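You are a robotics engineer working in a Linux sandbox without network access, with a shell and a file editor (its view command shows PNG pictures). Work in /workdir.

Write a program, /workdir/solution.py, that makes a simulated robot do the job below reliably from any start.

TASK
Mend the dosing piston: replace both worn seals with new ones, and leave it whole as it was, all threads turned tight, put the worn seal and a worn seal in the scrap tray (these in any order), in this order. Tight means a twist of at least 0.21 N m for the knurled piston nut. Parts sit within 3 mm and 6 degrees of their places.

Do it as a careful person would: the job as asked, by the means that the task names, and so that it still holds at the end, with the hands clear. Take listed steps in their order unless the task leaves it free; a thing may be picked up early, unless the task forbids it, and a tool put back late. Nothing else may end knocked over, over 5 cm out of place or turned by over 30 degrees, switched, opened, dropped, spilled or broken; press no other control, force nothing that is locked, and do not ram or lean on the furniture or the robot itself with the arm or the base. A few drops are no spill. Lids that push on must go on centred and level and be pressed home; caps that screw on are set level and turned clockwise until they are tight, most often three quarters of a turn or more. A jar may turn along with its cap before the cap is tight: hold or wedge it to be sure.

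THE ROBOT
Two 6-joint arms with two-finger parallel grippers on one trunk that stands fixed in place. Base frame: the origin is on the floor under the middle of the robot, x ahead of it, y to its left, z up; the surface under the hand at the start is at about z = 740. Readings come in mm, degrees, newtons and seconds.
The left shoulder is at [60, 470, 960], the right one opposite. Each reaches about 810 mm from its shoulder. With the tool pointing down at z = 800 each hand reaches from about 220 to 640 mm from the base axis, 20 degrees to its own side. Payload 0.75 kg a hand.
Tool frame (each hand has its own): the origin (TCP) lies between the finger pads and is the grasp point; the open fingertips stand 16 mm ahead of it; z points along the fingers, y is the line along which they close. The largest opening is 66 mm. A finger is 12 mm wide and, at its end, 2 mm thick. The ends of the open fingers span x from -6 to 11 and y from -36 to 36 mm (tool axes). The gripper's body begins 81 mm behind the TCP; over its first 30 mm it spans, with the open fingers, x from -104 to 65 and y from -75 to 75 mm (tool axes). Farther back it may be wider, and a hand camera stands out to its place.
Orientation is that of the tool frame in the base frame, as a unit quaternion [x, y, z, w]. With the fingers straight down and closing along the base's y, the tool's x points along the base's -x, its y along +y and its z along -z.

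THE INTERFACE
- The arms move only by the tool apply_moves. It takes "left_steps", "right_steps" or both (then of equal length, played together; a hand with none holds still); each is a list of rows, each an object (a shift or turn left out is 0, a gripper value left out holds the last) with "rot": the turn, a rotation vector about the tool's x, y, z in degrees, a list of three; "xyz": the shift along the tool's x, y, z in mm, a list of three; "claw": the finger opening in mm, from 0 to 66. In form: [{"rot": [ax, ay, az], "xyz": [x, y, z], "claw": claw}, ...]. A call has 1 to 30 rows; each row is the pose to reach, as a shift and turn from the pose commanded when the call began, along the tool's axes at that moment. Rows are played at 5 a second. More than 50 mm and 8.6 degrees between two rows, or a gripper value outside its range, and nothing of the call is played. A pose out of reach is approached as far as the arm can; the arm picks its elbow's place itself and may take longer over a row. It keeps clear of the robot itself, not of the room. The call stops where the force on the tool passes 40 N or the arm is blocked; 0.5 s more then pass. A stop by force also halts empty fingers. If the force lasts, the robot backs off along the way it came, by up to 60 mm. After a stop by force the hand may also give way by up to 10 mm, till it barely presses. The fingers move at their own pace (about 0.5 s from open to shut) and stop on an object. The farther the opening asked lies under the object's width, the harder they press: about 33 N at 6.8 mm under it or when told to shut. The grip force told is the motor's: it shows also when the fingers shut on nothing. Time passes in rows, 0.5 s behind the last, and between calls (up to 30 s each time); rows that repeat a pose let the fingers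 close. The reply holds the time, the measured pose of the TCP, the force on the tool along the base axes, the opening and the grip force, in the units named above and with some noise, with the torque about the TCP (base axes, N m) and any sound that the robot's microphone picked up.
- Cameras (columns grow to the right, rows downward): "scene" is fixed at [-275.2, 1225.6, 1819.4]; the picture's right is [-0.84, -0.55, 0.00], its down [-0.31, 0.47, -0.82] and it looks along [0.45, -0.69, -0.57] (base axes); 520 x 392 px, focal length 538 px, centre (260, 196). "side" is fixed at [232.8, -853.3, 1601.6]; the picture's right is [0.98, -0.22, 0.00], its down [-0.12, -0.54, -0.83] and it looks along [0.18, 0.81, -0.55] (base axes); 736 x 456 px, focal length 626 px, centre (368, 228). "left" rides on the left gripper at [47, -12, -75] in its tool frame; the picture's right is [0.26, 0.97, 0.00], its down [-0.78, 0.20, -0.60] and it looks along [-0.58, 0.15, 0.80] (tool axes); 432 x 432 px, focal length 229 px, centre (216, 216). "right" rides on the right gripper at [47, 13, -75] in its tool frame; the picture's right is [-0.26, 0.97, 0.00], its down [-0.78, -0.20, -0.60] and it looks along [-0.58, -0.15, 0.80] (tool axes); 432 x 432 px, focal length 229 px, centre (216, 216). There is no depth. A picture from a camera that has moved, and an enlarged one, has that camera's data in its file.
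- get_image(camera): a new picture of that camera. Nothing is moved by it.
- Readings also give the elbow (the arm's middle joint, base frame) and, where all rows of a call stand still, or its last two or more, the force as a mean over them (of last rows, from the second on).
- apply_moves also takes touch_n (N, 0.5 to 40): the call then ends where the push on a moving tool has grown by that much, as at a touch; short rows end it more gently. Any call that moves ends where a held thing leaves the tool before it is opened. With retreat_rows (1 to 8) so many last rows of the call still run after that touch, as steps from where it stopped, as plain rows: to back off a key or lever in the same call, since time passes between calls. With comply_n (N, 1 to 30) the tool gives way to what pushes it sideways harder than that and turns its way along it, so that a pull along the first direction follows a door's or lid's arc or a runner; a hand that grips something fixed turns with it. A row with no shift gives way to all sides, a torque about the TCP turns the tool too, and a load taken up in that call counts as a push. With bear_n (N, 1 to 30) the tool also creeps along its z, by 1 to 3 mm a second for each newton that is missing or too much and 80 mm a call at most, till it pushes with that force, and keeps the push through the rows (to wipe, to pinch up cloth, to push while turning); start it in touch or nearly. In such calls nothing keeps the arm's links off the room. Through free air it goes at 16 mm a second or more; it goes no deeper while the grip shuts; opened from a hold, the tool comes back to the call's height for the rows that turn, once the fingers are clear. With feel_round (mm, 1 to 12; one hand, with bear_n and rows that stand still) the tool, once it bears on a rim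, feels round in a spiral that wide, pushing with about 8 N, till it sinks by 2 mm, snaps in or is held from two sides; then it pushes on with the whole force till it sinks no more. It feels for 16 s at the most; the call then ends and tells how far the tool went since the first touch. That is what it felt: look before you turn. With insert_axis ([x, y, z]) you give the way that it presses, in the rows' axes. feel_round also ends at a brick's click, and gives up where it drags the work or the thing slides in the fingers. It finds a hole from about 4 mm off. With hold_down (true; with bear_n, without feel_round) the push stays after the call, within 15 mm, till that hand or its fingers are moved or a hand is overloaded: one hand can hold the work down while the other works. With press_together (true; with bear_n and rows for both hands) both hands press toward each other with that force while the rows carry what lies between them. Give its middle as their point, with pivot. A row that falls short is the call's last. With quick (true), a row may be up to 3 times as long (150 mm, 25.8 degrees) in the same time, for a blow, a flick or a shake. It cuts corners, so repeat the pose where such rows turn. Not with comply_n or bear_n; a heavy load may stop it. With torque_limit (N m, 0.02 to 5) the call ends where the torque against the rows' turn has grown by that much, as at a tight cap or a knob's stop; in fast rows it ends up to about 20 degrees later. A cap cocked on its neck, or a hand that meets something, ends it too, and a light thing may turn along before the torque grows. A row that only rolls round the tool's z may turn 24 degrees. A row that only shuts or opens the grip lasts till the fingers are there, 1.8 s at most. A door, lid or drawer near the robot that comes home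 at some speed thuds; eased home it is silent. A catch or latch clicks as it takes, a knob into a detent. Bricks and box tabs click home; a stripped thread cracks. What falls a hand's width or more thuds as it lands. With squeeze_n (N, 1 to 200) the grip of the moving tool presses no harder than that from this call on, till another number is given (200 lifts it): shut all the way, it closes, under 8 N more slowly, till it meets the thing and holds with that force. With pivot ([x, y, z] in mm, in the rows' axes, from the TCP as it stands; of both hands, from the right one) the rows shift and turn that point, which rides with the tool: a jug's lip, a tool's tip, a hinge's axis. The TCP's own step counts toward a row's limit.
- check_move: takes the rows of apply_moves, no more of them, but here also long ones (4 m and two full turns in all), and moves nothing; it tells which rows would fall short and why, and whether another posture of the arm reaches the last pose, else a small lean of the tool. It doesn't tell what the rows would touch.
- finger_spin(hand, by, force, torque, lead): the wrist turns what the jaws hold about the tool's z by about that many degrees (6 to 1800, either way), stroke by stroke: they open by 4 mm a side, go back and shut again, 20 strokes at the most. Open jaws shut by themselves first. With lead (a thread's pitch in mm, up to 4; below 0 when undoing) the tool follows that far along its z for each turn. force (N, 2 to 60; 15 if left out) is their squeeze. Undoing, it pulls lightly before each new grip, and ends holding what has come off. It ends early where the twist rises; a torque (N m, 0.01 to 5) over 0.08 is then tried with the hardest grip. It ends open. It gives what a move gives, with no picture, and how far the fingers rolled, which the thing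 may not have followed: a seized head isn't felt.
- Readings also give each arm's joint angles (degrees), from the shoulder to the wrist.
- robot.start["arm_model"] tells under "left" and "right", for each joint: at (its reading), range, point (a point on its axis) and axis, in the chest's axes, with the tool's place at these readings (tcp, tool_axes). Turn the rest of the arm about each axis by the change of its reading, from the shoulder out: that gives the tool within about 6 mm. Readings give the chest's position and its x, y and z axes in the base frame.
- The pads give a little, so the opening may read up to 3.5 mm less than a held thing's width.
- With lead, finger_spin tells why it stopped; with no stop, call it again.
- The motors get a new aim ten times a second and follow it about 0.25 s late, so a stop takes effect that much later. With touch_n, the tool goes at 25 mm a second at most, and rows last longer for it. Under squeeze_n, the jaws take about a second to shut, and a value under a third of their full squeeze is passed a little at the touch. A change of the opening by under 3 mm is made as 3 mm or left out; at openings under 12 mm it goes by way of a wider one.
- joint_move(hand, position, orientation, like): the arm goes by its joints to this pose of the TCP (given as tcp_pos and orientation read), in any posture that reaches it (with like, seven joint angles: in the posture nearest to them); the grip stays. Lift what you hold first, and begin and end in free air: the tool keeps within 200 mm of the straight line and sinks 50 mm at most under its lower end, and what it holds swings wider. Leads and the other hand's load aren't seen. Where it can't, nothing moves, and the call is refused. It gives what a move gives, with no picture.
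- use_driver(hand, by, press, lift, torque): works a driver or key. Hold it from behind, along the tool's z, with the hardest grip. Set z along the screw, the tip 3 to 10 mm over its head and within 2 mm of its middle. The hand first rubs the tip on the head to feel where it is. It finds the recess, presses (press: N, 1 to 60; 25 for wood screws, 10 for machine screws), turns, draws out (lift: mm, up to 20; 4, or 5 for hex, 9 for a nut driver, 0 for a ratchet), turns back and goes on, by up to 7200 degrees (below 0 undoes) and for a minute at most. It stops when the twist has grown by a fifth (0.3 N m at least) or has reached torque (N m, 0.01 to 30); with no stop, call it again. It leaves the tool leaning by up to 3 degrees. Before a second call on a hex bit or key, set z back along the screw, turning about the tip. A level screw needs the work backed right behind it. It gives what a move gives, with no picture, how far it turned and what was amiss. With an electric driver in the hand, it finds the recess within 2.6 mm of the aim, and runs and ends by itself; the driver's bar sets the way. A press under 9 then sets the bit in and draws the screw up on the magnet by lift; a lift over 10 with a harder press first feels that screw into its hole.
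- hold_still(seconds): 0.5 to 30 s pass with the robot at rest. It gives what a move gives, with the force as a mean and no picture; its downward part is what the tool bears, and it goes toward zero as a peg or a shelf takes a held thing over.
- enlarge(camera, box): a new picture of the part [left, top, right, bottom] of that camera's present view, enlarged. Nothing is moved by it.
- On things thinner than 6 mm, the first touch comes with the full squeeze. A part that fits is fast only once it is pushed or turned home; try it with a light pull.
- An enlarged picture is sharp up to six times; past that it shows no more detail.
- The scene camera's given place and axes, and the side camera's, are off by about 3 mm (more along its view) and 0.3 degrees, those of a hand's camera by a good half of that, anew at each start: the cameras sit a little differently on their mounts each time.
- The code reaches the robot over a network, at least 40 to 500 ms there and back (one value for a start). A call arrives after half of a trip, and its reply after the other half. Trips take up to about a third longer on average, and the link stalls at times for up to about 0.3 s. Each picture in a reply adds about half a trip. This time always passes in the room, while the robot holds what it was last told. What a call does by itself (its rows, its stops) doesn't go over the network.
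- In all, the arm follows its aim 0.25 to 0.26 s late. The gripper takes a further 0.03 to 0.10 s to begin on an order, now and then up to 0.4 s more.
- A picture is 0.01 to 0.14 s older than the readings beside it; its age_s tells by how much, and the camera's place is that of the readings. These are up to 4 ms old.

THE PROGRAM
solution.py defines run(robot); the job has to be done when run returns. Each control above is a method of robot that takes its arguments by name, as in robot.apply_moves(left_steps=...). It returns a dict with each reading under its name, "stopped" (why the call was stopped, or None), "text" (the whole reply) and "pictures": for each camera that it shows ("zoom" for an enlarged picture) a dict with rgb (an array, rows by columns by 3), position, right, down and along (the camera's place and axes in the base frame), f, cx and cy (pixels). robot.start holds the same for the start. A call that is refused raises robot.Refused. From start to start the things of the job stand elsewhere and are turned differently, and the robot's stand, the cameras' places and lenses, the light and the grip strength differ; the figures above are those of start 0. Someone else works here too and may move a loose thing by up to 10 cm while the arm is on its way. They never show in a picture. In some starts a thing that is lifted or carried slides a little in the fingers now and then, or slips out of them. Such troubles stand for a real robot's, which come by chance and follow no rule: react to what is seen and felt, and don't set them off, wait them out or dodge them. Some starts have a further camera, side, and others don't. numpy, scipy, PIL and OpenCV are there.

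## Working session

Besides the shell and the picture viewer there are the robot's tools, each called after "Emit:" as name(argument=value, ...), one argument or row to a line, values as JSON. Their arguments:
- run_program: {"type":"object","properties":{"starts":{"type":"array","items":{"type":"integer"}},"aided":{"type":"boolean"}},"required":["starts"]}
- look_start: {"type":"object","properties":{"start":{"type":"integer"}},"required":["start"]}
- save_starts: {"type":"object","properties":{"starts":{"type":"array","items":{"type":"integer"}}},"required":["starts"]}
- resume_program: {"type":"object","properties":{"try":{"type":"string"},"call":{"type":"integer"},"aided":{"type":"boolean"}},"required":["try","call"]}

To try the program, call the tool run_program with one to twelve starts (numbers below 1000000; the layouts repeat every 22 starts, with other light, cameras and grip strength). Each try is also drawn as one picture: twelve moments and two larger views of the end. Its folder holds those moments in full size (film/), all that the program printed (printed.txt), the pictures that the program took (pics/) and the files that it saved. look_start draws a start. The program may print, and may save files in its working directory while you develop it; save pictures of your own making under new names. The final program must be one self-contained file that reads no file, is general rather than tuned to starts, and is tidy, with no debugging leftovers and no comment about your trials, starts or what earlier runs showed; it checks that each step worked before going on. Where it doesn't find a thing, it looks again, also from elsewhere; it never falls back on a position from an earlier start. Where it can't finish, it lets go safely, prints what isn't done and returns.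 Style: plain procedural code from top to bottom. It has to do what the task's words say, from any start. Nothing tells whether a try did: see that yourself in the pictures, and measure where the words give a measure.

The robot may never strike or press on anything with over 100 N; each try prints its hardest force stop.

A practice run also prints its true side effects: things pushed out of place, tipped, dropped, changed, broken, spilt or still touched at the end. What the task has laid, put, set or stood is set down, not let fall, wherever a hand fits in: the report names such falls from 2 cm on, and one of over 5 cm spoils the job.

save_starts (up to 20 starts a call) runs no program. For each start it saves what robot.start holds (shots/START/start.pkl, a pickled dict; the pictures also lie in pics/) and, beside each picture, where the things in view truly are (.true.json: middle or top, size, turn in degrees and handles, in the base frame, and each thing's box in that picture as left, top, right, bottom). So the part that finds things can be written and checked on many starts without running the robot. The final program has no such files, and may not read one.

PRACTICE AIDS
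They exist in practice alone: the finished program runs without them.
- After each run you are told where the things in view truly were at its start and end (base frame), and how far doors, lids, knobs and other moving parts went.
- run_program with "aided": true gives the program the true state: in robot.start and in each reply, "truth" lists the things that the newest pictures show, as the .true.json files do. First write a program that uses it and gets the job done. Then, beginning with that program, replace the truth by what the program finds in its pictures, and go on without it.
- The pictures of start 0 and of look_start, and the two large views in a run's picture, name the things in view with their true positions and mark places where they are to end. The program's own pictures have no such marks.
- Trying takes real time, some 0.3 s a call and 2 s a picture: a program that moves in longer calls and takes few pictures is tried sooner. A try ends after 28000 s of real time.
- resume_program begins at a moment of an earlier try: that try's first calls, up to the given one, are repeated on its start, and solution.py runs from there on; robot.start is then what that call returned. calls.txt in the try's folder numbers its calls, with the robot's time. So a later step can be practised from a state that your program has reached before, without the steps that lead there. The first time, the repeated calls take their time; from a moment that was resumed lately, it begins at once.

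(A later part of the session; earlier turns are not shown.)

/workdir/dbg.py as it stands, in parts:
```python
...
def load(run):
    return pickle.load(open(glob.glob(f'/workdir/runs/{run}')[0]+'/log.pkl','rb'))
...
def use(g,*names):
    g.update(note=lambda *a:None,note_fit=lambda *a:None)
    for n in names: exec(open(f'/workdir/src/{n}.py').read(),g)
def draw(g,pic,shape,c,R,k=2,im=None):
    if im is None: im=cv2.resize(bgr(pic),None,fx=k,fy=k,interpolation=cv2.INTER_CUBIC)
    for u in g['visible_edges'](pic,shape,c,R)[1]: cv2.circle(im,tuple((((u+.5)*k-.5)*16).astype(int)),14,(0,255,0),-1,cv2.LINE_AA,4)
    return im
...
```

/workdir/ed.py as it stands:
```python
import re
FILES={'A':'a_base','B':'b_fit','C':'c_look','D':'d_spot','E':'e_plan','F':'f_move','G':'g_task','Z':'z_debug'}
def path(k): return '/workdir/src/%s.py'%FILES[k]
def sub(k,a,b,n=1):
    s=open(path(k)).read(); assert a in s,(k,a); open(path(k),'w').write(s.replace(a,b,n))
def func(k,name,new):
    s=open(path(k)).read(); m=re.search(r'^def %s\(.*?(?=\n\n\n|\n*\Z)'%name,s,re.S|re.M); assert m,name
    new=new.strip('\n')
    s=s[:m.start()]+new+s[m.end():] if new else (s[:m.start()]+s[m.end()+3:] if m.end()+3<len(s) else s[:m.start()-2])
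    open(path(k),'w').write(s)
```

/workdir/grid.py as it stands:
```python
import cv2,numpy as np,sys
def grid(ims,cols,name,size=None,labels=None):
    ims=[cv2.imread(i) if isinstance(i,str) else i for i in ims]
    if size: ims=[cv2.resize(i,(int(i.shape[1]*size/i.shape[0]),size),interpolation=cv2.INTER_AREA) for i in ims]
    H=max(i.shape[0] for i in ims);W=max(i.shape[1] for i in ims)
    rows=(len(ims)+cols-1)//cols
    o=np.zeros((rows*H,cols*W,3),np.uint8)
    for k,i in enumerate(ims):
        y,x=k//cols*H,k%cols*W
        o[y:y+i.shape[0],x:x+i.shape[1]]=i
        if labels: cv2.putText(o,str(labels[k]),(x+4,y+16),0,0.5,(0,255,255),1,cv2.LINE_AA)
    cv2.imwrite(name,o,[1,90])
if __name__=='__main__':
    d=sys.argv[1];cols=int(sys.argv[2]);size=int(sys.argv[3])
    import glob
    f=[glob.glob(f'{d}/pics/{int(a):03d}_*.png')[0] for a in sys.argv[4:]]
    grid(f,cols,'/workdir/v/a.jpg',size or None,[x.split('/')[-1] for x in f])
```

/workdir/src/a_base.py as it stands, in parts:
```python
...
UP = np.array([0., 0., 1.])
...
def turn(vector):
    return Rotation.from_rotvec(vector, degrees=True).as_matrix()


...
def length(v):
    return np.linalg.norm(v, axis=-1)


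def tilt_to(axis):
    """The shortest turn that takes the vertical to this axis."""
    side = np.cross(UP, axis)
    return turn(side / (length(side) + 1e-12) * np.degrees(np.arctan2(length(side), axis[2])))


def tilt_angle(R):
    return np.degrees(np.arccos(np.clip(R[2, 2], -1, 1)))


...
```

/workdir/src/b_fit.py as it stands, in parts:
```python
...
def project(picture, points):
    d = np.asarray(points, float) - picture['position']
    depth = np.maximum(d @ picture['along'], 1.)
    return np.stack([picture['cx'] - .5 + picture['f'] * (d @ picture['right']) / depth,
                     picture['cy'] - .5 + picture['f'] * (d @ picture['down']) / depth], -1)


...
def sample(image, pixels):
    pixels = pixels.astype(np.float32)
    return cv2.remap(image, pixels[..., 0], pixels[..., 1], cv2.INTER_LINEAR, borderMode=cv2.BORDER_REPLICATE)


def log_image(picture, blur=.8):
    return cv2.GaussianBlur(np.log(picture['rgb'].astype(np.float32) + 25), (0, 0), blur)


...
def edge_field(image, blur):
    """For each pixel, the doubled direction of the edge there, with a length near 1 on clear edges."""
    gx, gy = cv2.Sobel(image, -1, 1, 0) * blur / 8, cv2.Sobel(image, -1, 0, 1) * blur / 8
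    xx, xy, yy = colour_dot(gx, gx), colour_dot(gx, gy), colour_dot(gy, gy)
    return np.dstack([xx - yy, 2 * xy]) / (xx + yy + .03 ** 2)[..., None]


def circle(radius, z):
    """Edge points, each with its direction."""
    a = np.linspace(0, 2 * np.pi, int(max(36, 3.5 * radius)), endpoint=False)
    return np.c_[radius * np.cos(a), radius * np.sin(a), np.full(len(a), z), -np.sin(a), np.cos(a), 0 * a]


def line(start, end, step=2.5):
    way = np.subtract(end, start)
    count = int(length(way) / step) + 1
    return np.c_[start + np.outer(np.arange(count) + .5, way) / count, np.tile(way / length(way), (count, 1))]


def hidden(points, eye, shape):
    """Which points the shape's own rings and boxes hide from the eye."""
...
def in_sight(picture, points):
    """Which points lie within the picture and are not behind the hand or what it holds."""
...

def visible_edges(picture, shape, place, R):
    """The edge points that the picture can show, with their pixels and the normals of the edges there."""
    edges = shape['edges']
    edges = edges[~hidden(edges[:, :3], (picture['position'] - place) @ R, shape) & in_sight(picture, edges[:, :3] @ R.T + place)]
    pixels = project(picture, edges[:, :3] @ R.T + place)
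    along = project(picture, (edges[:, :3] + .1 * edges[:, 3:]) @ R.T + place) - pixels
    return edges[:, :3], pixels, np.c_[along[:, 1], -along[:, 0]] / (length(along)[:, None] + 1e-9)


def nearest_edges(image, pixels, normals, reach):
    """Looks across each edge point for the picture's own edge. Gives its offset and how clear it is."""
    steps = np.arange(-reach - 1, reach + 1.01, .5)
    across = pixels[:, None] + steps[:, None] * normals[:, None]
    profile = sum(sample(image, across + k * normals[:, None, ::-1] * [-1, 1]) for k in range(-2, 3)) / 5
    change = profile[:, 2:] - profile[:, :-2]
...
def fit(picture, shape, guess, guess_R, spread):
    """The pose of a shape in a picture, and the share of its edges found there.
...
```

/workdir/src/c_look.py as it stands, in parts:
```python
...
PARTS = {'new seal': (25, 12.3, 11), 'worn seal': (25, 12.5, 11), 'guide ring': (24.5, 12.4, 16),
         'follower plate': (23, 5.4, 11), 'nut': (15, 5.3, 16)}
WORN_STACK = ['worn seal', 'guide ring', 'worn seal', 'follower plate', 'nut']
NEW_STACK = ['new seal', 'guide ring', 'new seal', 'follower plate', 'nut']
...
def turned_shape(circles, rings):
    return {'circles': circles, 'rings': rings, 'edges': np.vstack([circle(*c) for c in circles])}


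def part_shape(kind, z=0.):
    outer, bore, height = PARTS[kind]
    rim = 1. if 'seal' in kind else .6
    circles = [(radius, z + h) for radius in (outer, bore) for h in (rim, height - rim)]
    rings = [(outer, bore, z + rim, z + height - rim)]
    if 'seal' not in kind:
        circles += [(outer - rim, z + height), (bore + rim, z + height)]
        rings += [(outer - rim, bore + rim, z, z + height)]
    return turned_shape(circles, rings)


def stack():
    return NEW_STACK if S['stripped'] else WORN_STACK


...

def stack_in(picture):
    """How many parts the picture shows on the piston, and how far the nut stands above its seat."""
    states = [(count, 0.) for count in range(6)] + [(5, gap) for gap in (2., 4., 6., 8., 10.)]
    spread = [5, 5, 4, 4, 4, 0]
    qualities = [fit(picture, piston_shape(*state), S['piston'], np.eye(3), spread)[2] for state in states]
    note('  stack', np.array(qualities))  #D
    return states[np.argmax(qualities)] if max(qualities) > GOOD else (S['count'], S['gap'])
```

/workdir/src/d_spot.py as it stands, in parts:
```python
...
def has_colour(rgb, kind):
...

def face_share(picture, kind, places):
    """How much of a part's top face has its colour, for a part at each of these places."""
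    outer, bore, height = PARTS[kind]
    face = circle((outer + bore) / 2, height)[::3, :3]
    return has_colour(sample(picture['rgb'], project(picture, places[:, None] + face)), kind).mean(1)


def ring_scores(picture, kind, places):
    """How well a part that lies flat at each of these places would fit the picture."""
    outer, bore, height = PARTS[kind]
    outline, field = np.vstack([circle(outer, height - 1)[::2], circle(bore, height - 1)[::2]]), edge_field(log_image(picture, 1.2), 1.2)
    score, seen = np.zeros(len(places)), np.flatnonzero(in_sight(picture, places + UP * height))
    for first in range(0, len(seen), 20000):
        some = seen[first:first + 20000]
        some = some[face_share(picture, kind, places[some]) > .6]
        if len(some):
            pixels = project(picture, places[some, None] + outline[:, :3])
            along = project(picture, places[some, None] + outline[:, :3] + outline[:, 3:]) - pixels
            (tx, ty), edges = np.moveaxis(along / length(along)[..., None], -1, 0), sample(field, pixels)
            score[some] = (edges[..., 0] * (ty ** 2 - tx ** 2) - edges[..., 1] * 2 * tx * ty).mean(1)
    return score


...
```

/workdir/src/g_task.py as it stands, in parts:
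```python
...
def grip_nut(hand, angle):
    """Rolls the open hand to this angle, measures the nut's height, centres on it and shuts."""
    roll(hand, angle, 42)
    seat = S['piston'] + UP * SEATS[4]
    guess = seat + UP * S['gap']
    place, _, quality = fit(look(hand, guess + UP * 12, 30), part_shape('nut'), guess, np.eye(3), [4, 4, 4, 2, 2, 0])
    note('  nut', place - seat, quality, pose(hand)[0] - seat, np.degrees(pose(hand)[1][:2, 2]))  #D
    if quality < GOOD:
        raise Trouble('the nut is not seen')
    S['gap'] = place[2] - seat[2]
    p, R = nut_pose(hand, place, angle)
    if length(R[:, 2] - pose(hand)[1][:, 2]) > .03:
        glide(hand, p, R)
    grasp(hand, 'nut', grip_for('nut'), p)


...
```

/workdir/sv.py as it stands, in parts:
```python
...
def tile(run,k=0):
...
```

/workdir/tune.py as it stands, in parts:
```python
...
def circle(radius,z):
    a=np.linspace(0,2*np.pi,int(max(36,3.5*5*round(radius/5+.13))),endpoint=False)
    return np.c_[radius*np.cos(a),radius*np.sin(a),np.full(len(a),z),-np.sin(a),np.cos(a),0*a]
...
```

```bash
cd /workdir; cat dbg.py; python3 - <<'EOF'
from ed import *
sub('B','''def circle(radius, z):
    """Edge points, each with its direction."""
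    a = np.linspace(0, 2 * np.pi, int(max(36, 3.5 * radius)), endpoint=False)
    return np.c_[radius * np.cos(a), radius * np.sin(a), np.full(len(a), z), -np.sin(a), np.cos(a), 0 * a]
''','''def circle(radius, z, outward=0., upward=0.):
    """Edge points, each with its direction. A rounded edge is given by its core and the way from there to the middle of its arc."""
    a = np.linspace(0, 2 * np.pi, int(max(36, 3.5 * radius)), endpoint=False)
    rays = np.c_[np.cos(a), np.sin(a), 0 * a]
    return np.c_[radius * rays + z * UP, np.cross(UP, rays), outward * rays + upward * UP]
''')
sub('B',"np.tile(way / length(way), (count, 1))]","np.tile(way / length(way), (count, 1)), np.zeros((count, 3))]")
func('B','visible_edges','''
def visible_edges(picture, shape, place, R):
    """The edge points that the picture can show, with their pixels and the normals of the edges there."""
    eye, (points, ways, bulges) = (picture['position'] - place) @ R, np.split(shape['edges'], 3, 1)
    grazing = np.cross(ways, eye - points)
    grazing /= length(grazing)[:, None] + 1e-9
    facing, radii = (grazing * bulges).sum(1), length(bulges)
    points = points + grazing * (np.sign(facing) * radii)[:, None]
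    seen = (np.abs(facing) >= .7 * radii) & ~hidden(points, eye, shape) & in_sight(picture, points @ R.T + place)
    points, ways = points[seen], ways[seen]
    pixels = project(picture, points @ R.T + place)
    along = project(picture, (points + .1 * ways) @ R.T + place) - pixels
    return points, pixels, np.c_[along[:, 1], -along[:, 0]] / (length(along)[:, None] + 1e-9)
''')
sub('D',"outline[:, :3] + outline[:, 3:])","outline[:, :3] + outline[:, 3:6])")
func('C','part_shape','''
def part_shape(kind, z=0.):
    """A part with its base at this height. A seal's edges are rounded, the others' are chamfered."""
    outer, bore, height = PARTS[kind]
    if 'seal' in kind:
        circles = [(radius - out * FILLET, z + height / 2 + up * (height / 2 - FILLET), out * FILLET * .707, up * FILLET * .707)
                   for radius, out in ((outer, 1), (bore, -1)) for up in (-1, 1)]
        insets = [(0, FILLET), (.32 * FILLET, .32 * FILLET), (FILLET, 0)]
    else:
        insets = [(0, CHAMFER), (CHAMFER, 0)]
        circles = [(radius, z + h) for radius in (outer, bore) for h in (CHAMFER, height - CHAMFER)]
        circles += [(outer - CHAMFER, z + height), (bore + CHAMFER, z + height)]
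    return turned_shape(circles, [(outer - r, bore + r, z + h, z + height - h) for r, h in insets])
''')
sub('C',"WORN_STACK = [","FILLET, CHAMFER = 3., .6\nWORN_STACK = [")
EOF
cat > an28.py <<'EOF'
from dbg import *
import sys
use(globals(),'a_base','b_fit','c_look')
def note_fit(*a): pass
def pic_of(D,f):
    p=list(D['log'][f['n']-1][3].values())[0]; pic=dict(f['cam'],rgb=cv2.imdecode(p['rgb'],1))
    if f['mask'] is not None: pic['mask']=cv2.imdecode(f['mask'],0)
    return pic
if __name__=='__main__':
  sets={'held':[],'table':[]}
  for run in ('031_start5','031_start6','031_start9','031_start13','031_start14'):
    D=load(run)
    for f in D['fits']:
        r=f['shape'].get('rings',[])
        if len(r)==1 and r[0][0]==25 and f['best'][2]>.6:
            sets['held' if f['guess'][0][2]>800 else 'table'].append((pic_of(D,f),f,'new seal' if r[0][1]<12.4 else 'worn seal'))
  for name,fs in sets.items():
    for kind in ('new seal','worn seal'):
      sel=[x for x in fs if x[2]==kind][::2][:10]
      if not sel: continue
      print(name,kind,len(sel),'old',np.mean([f['best'][2] for _,f,_ in sel]).round(3))
      for FILLET in (1.,2.,3.,4.,5.):
        res=[fit(p,part_shape(kind),*f['guess']) for p,f,_ in sel]
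        print('  ',FILLET,np.mean([r[2] for r in res]).round(3),np.mean([r[0]-x[1]['best'][0] for r,x in zip(res,sel)],0).round(2))
EOF
python3 an28.py
```

```text
import pickle,cv2,numpy as np,glob
from grid import grid
from scipy.spatial.transform import Rotation
np.set_printoptions(precision=2,suppress=True,linewidth=220)
def load(run):
    return pickle.load(open(glob.glob(f'/workdir/runs/{run}')[0]+'/log.pkl','rb'))
def pics(D):
    out=[]
    for i,l in enumerate(D['log']):
        for c,p in l[3].items():
            out.append(dict(p,rgb=cv2.imdecode(p['rgb'],1),n=i+1,reading=l[4],cam=l[1]['camera'],truth=l[2].get('truth')))
    return out
def bgr(p): return np.ascontiguousarray(p['rgb'][:,:,::-1])
def use(g,*names):
    g.update(note=lambda *a:None,note_fit=lambda *a:None)
    for n in names: exec(open(f'/workdir/src/{n}.py').read(),g)
def draw(g,pic,shape,c,R,k=2,im=None):
    if im is None: im=cv2.resize(bgr(pic),None,fx=k,fy=k,interpolation=cv2.INTER_CUBIC)
    for u in g['visible_edges'](pic,shape,c,R)[1]: cv2.circle(im,tuple((((u+.5)*k-.5)*16).astype(int)),14,(0,255,0),-1,cv2.LINE_AA,4)
    return im
def intool(pic,h):
    r=pic['reading']; p=np.array(r[h+'_tcp_pos']);R=Rotation.from_quat(r[h+'_orientation']).as_matrix()
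    return dict(pic,position=(pic['position']-p)@R,**{k:np.array(pic[k])@R for k in('right','down','along')})
def ray(c,uv): return c['along']+(uv[0]+.5-c['cx'])/c['f']*c['right']+(uv[1]+.5-c['cy'])/c['f']*c['down']
import json
def filepic(run,n):
    f=glob.glob(f'/workdir/runs/{run}/pics/{n:03d}_*.png')[0]
    c={k:(np.array(v) if isinstance(v,list) else v) for k,v in json.load(open(f[:-3]+'json')).items()}
    return dict(c,rgb=np.ascontiguousarray(cv2.imread(f)[:,:,::-1]))
held new seal 10 old 0.759
   1.0 0.792 [ 0.08  0.01 -0.37]
   2.0 0.779 [-0.36  0.11  0.68]
   3.0 0.606 [-0.26  0.02  1.19]
   4.0 0.599 [ 0.56 -0.06  1.19]
   5.0 0.635 [ 0.56 -0.07  1.86]
table new seal 10 old 0.826
   1.0 0.872 [ 0.02 -0.02 -0.23]
   2.0 0.81 [-0.14  0.09  0.94]
   3.0 0.704 [-0.18  0.12  1.74]
   4.0 0.695 [-0.21  0.12  2.59]
   5.0 0.731 [-0.13  0.07  3.3 ]
table worn seal 10 old 0.82
   1.0 0.867 [ 0.03 -0.01 -0.24]
   2.0 0.773 [-0.11  0.07  0.93]
   3.0 0.651 [-0.14  0.07  1.9 ]
   4.0 0.62 [-0.11 -0.01  2.44]
   5.0 0.708 [-0.   -0.03  3.1 ]
```

```bash
cd /workdir; sed -i 's/(1.,2.,3.,4.,5.)/(.6,1.,1.3,1.6)/' an28.py; python3 an28.py; python3 - <<'EOF'
from dbg import *
for run,ns in (('024_start21',None),('022_start11',None)):
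    D=load(run)
    print(run,[(i+1,[x['tilt'] for x in l[2]['truth'] if x.get('tilt',0)>12 and x['name'] in('new seal','knurled piston nut')]) for i,l in enumerate(D['log']) if l[0]=='enlarge' and any(x.get('tilt',0)>12 and x['name'] in('new seal','knurled piston nut') for x in l[2]['truth'])][:20])
EOF
```

```text
held new seal 10 old 0.759
   0.6 0.745 [ 0.23 -0.04 -0.82]
   1.0 0.792 [ 0.08  0.01 -0.37]
   1.3 0.818 [-0.02 -0.01 -0.11]
   1.6 0.828 [-0.18  0.05  0.26]
table new seal 10 old 0.826
   0.6 0.793 [ 0.05 -0.05 -0.7 ]
   1.0 0.872 [ 0.02 -0.02 -0.23]
   1.3 0.907 [-0.02  0.02  0.13]
   1.6 0.898 [-0.08  0.05  0.49]
table worn seal 10 old 0.82
   0.6 0.84 [ 0.09 -0.05 -0.72]
   1.0 0.867 [ 0.03 -0.01 -0.24]
   1.3 0.867 [-0.03  0.03  0.11]
   1.6 0.846 [-0.07  0.05  0.46]
024_start21 [(192, [16]), (245, [15]), (288, [15]), (304, [13]), (337, [16]), (409, [25]), (416, [23]), (421, [23]), (437, [23])]
022_start11 [(98, [40]), (103, [40]), (126, [40])]
```

```bash
cd /workdir; python3 - <<'EOF'
from ed import *
sub('C',"FILLET, CHAMFER = 3., .6","FILLET, CHAMFER = 1.4, .6")
sub('C','''def stack_in(picture):''','''def askew_in(picture, kind, middle, spread, tilts):
    """The best fit of a part that is tilted by about one of these angles, any way round: its middle, its axis and the quality."""
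    shape = part_shape(kind, -PARTS[kind][2] / 2)
    fits = [fit(picture, shape, middle, turn([0, 0, angle]) @ turn([tilt, 0, 0]), [spread, spread, 6, 12, 12, 12])
            for tilt in tilts for angle in range(0, 180 if tilt == 90 else 360, 20 if tilt == 90 else 40)]
    fits = [(place, R[:, 2], quality * (tilt_angle(R) > min(tilts) - 12)) for place, R, quality in fits]
    return max(fits, key=lambda found: found[2])


def stack_in(picture):''')
EOF
cat > an29.py <<'EOF'
from an28 import *
import time
ims=[];lab=[]
def test(run,n,kind,z,tilts,spread=6,show=True):
    D=load(run); f=[f for f in D['fits'] if f['n']==n][0]; pic=pic_of(D,f); g=f['guess'][0]
    if kind=='nut' and n==98: g=g-UP*57
    t=time.process_time(); m,a,q=askew_in(pic,kind,g+UP*z,spread,tilts)
    print(run,n,kind,(m-g).round(1),a.round(2),round(np.degrees(np.arccos(a[2]))),round(q,2),round(time.process_time()-t,1))
    if show: ims.append(draw(globals(),pic,part_shape(kind,-PARTS[kind][2]/2),m,tilt_to(a))); lab.append('%d %.2f'%(n,q))
for n in (416,421,437): test('024_start21',n,'new seal',37,(22,38))
for n in (98,103,126): test('022_start11',n,'nut',64,(22,38))
for n in (453,477): test('031_start10',n,'nut',15,(90,),22)
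grid(ims,4,'v/a.jpg',400,lab)
D=load('031_start6'); ns=sorted({f['n'] for f in D['fits'] if sum(g['n']==f['n'] for g in D['fits'])>8}); print(ns)
for n in ns:
    for kind,z in (('new seal',37),('guide ring',38),('nut',64),('follower plate',62)): test('031_start6',n,kind,z,(22,38),show=False)
EOF
python3 an29.py
```

```text
024_start21 416 new seal [ 1.1 -2.2 37.4] [ 0.3  -0.28  0.91] 24 0.84 4.8
024_start21 421 new seal [ 1.  -0.7 34.9] [ 0.31 -0.29  0.91] 25 0.83 4.6
024_start21 437 new seal [ 2.4  3.5 40.5] [0.32 0.2  0.93] 22 0.12 4.6
022_start11 98 nut [-7.2 -1.  62.8] [-0.64 -0.06  0.76] 40 0.76 4.6
022_start11 103 nut [-7.3 -0.4 64.3] [-0.65 -0.06  0.76] 40 0.77 4.4
022_start11 126 nut [-7.4 -0.8 64.2] [-0.65 -0.06  0.76] 41 0.78 4.5
031_start10 453 nut [-10.1  -6.2  14.1] [0.96 0.26 0.01] 90 0.8 2.2
031_start10 477 nut [-10.3  -6.4  14.4] [0.96 0.27 0.  ] 90 0.8 2.3
[15, 212, 284, 316, 360, 393, 429, 569]
031_start6 15 new seal [-0.7 -1.  40.3] [-0.39 -0.28  0.88] 29 0.48 4.6
031_start6 15 guide ring [ 2.7 -2.3 34.3] [-0.26  0.32  0.91] 24 0.39 4.7
031_start6 15 nut [ 1.5 -1.5 59.5] [-0.3   0.22  0.93] 22 0.45 4.4
031_start6 15 follower plate [-6.8  3.7 57.5] [-0.49 -0.24  0.84] 33 0.35 5.2
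031_start6 212 new seal [-1.2  5.  35.6] [ 0.03 -0.65  0.76] 41 0.31 4.6
031_start6 212 guide ring [-5.5 -1.1 39.9] [0.11 0.6  0.79] 38 0.23 4.7
031_start6 212 nut [ 0.8  5.  60.6] [-0.53 -0.48  0.7 ] 46 0.24 4.4
031_start6 212 follower plate [-8.1  1.7 57.2] [-0.57 -0.61  0.54] 57 0.23 5.3
031_start6 284 new seal [-6.3  0.1 33.2] [-0.72 -0.1   0.68] 47 0.34 4.5
031_start6 284 guide ring [-5.2  7.7 34.1] [ 0.15 -0.33  0.93] 21 0.28 4.9
031_start6 284 nut [-9.2  4.1 59.3] [-0.13 -0.74  0.67] 48 0.24 4.3
031_start6 284 follower plate [-6.1  5.6 59. ] [0.29 0.71 0.64] 50 0.27 4.9
031_start6 316 new seal [-6.1  0.8 32.3] [-0.64  0.08  0.76] 40 0.36 4.7
031_start6 316 guide ring [-7.1  2.5 33.1] [ 0.06 -0.17  0.98] 10 0.3 4.8
031_start6 316 nut [-9.2  6.3 61. ] [0.38 0.03 0.93] 22 0.28 4.4
031_start6 316 follower plate [-6.9  5.6 59.5] [0.2  0.72 0.66] 49 0.25 5.0
031_start6 360 new seal [-0.7  0.8 32.7] [-0.44  0.23  0.87] 30 0.62 4.9
031_start6 360 guide ring [-0.2  0.7 32.5] [-0.43  0.15  0.89] 27 0.46 5.0
031_start6 360 nut [-6.1  3.1 62.3] [-0.61 -0.43  0.67] 48 0.29 4.3
031_start6 360 follower plate [-6.7  6.4 58.5] [ 0.12 -0.21  0.97] 14 0.29 5.1
031_start6 393 new seal [-1.9  0.2 38.7] [-0.41 -0.09  0.91] 25 0.46 4.7
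031_start6 393 guide ring [-0.4 -0.5 36.2] [-0.15 -0.12  0.98] 11 0.35 4.9
031_start6 393 nut [-5.1  6.4 63.8] [0.15 0.6  0.78] 38 0.23 4.4
031_start6 393 follower plate [-4.6  3.7 58.2] [-0.06 -0.27  0.96] 16 0.31 5.1
031_start6 429 new seal [ 2.6 -1.5 34.9] [-0.35  0.01  0.94] 20 0.42 4.7
031_start6 429 guide ring [ 3.5 -2.1 36.7] [-0.62  0.31  0.72] 44 0.35 4.8
031_start6 429 nut [ 2.3 -1.9 64.8] [-0.36  0.25  0.9 ] 26 0.4 4.4
031_start6 429 follower plate [-5.5  1.8 60.5] [-0.42 -0.42  0.81] 36 0.32 5.0
031_start6 569 new seal [ 0.3 -0.4 37. ] [-0.17  0.3   0.94] 20 0.49 4.6
031_start6 569 guide ring [-0.1 -0.2 37.5] [-0.21 -0.11  0.97] 14 0.38 4.7
031_start6 569 nut [ 1.  -1.1 60.7] [-0.33  0.2   0.92] 23 0.44 4.3
031_start6 569 follower plate [-3.  -0.8 58.5] [0.43 0.09 0.9 ] 26 0.33 5.1
```

View /workdir/v/a.jpg

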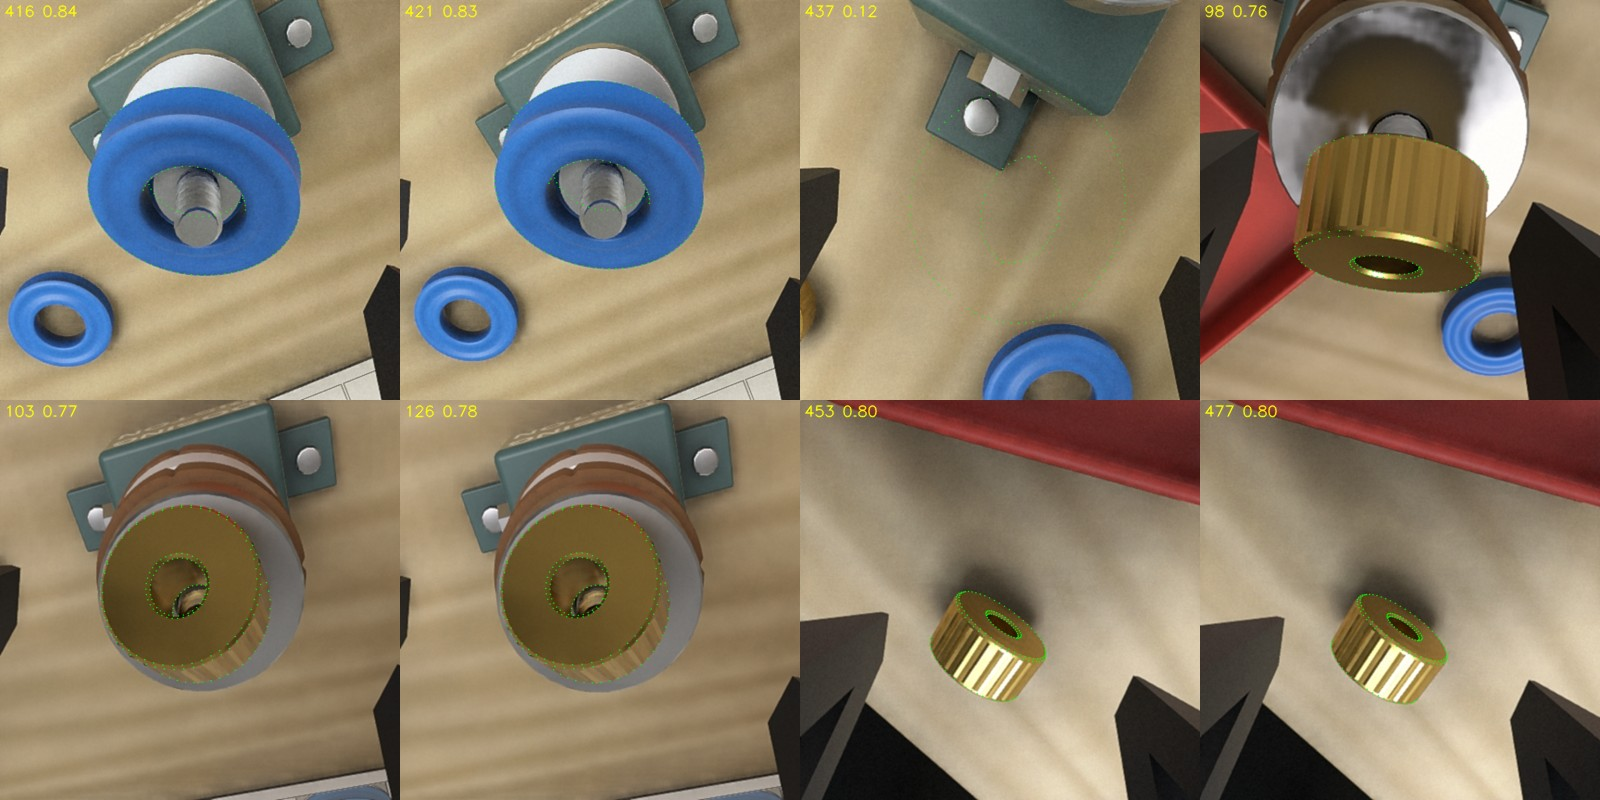

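```bash
cd /workdir; python3 - <<'EOF'
from ed import *
# --- spotting parts on their edge
func('D','face_share','''
def flat_lie(kind):
    """For a part that lies flat: the edges that show from above, and points of its top."""
    outer, bore, height = PARTS[kind]
    return np.vstack([circle(outer, height - 1)[::2], circle(bore, height - 1)[::2]]), circle((outer + bore) / 2, height)[::3]


def edge_lie(kind, heading):
    """The same for a part that stands on its edge."""
    (outer, _, height), R = PARTS[kind], turn([0, 0, heading]) @ turn([90, 0, 0])
    rims, tread = np.vstack([circle(outer, z) for z in (-height / 2, height / 2)]), circle(outer, 0)
    return [np.c_[points[:, :3] @ R.T + outer * UP, points[:, 3:6] @ R.T] for points in (rims[rims[:, 1] > 0], tread[tread[:, 1] > outer / 2])]
''')
sub('D','''def ring_scores(picture, kind, places):
    """How well a part that lies flat at each of these places would fit the picture."""
    outer, bore, height = PARTS[kind]
    outline, field = np.vstack([circle(outer, height - 1)[::2], circle(bore, height - 1)[::2]]), edge_field(log_image(picture, 1.2), 1.2)
    score, seen = np.zeros(len(places)), np.flatnonzero(in_sight(picture, places + UP * height))
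''','''def ring_scores(picture, kind, places, lie=None):
    """How well a part at each of these places would fit the picture."""
    (outline, top), field = lie or flat_lie(kind), edge_field(log_image(picture, 1.2), 1.2)
    score, seen = np.zeros(len(places)), np.flatnonzero(in_sight(picture, places + UP * top[0, 2]))
''')
sub('D',"some = some[face_share(picture, kind, places[some]) > .6]","some = some[has_colour(sample(picture['rgb'], project(picture, places[some, None] + top[:, :3])), kind).mean(1) > .6]")
EOF
cat sv.py | head -30; python3 - <<'EOF'
import json
t=json.load(open('/workdir/shots/0/pics/000_scene.true.json'))
t=t if isinstance(t,list) else [v for v in t.values() if isinstance(v,list)][0]
for x in t:
    if 'box' not in x['name']: print(x['name'],x.get('size'),x.get('centre'))
EOF
```

```text
from dbg import *
import sys
use(globals(),'a_base','b_fit','c_look','d_spot','e_plan')
def survey_pics(D,sv):
    P={p['n']:p for p in pics(D)}
    return [dict(p,rgb=P[p['n']]['rgb'],mask=cv2.imdecode(p['mask'],0)) for p in sv['pictures']]
def tile(run,k=0):
    D=load(run); sv=D['surveys'][k]; S.update(sv['S']); pictures=survey_pics(D,sv)
    cells=map_cells(); col,seen=top_views(pictures,cells)
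    d=np.array([((cells-p['position'])@p['along'])/length(cells-p['position']) for p in pictures])*seen
    im=np.take_along_axis(col,d.argmax(0)[None,...,None],0)[0]*seen.any(0)[...,None]; im=np.ascontiguousarray(im[:,:,::-1]).astype(np.uint8)
    for c in cv2.findContours(sv['bare'].astype(np.uint8),cv2.RETR_LIST,cv2.CHAIN_APPROX_NONE)[0]: cv2.polylines(im,[c],True,(0,255,0),1)
    uv=lambda p:tuple(int(round(v)) for v in ((p[:2]-S['piston'][:2]+MAP_HALF)/CELL)[::-1])
    for p in S['loose']: cv2.circle(im,uv(p['place']),int(PARTS[p['kind']][0]/CELL),(0,255,255),1)
    c,a=S['tray']; cv2.polylines(im,[np.array([uv(c+a@[x*70,y*50,0]) for x,y in((1,1),(1,-1),(-1,-1),(-1,1))])],True,(255,255,0),1)
    c,a,h=S['leaflet']; cv2.line(im,uv(c+a[:,1]*h),uv(c-a[:,1]*h),(255,0,255),2)
    im=np.ascontiguousarray(im[::-1,::-1]); cv2.putText(im,run[-8:],(3,14),0,.5,(255,255,255),1); return im
if __name__=='__main__':
    T=[tile(r.split(':')[0],int((r+':0').split(':')[1])) for r in sys.argv[1:]]
    n=min(4,len(T)); T+=[T[0]*0]*(-len(T)%n)
    cv2.imwrite('v/a.jpg',np.vstack([np.hstack(T[i:i+n]) for i in range(0,len(T),n)]))
new seal [50.0, 48.0, 11.0] [639.0, 78.0, 745.0]
guide ring [49.0, 47.0, 16.0] [542.0, 163.0, 834.0]
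new seal [50.0, 48.0, 11.0] [406.0, 1.0, 745.0]
follower plate [46.0, 44.0, 11.0] [542.0, 163.0, 858.0]
knurled piston nut [30.0, 29.0, 16.0] [542.0, 163.0, 872.0]
worn seal [50.0, 48.0, 11.0] [542.0, 163.0, 820.0]
worn seal [50.0, 48.0, 11.0] [542.0, 163.0, 847.0]
scrap [94.0, 134.0] None
scrap tray [100.0, 140.0, 28.0] [410.0, 182.0, 754.0]
```

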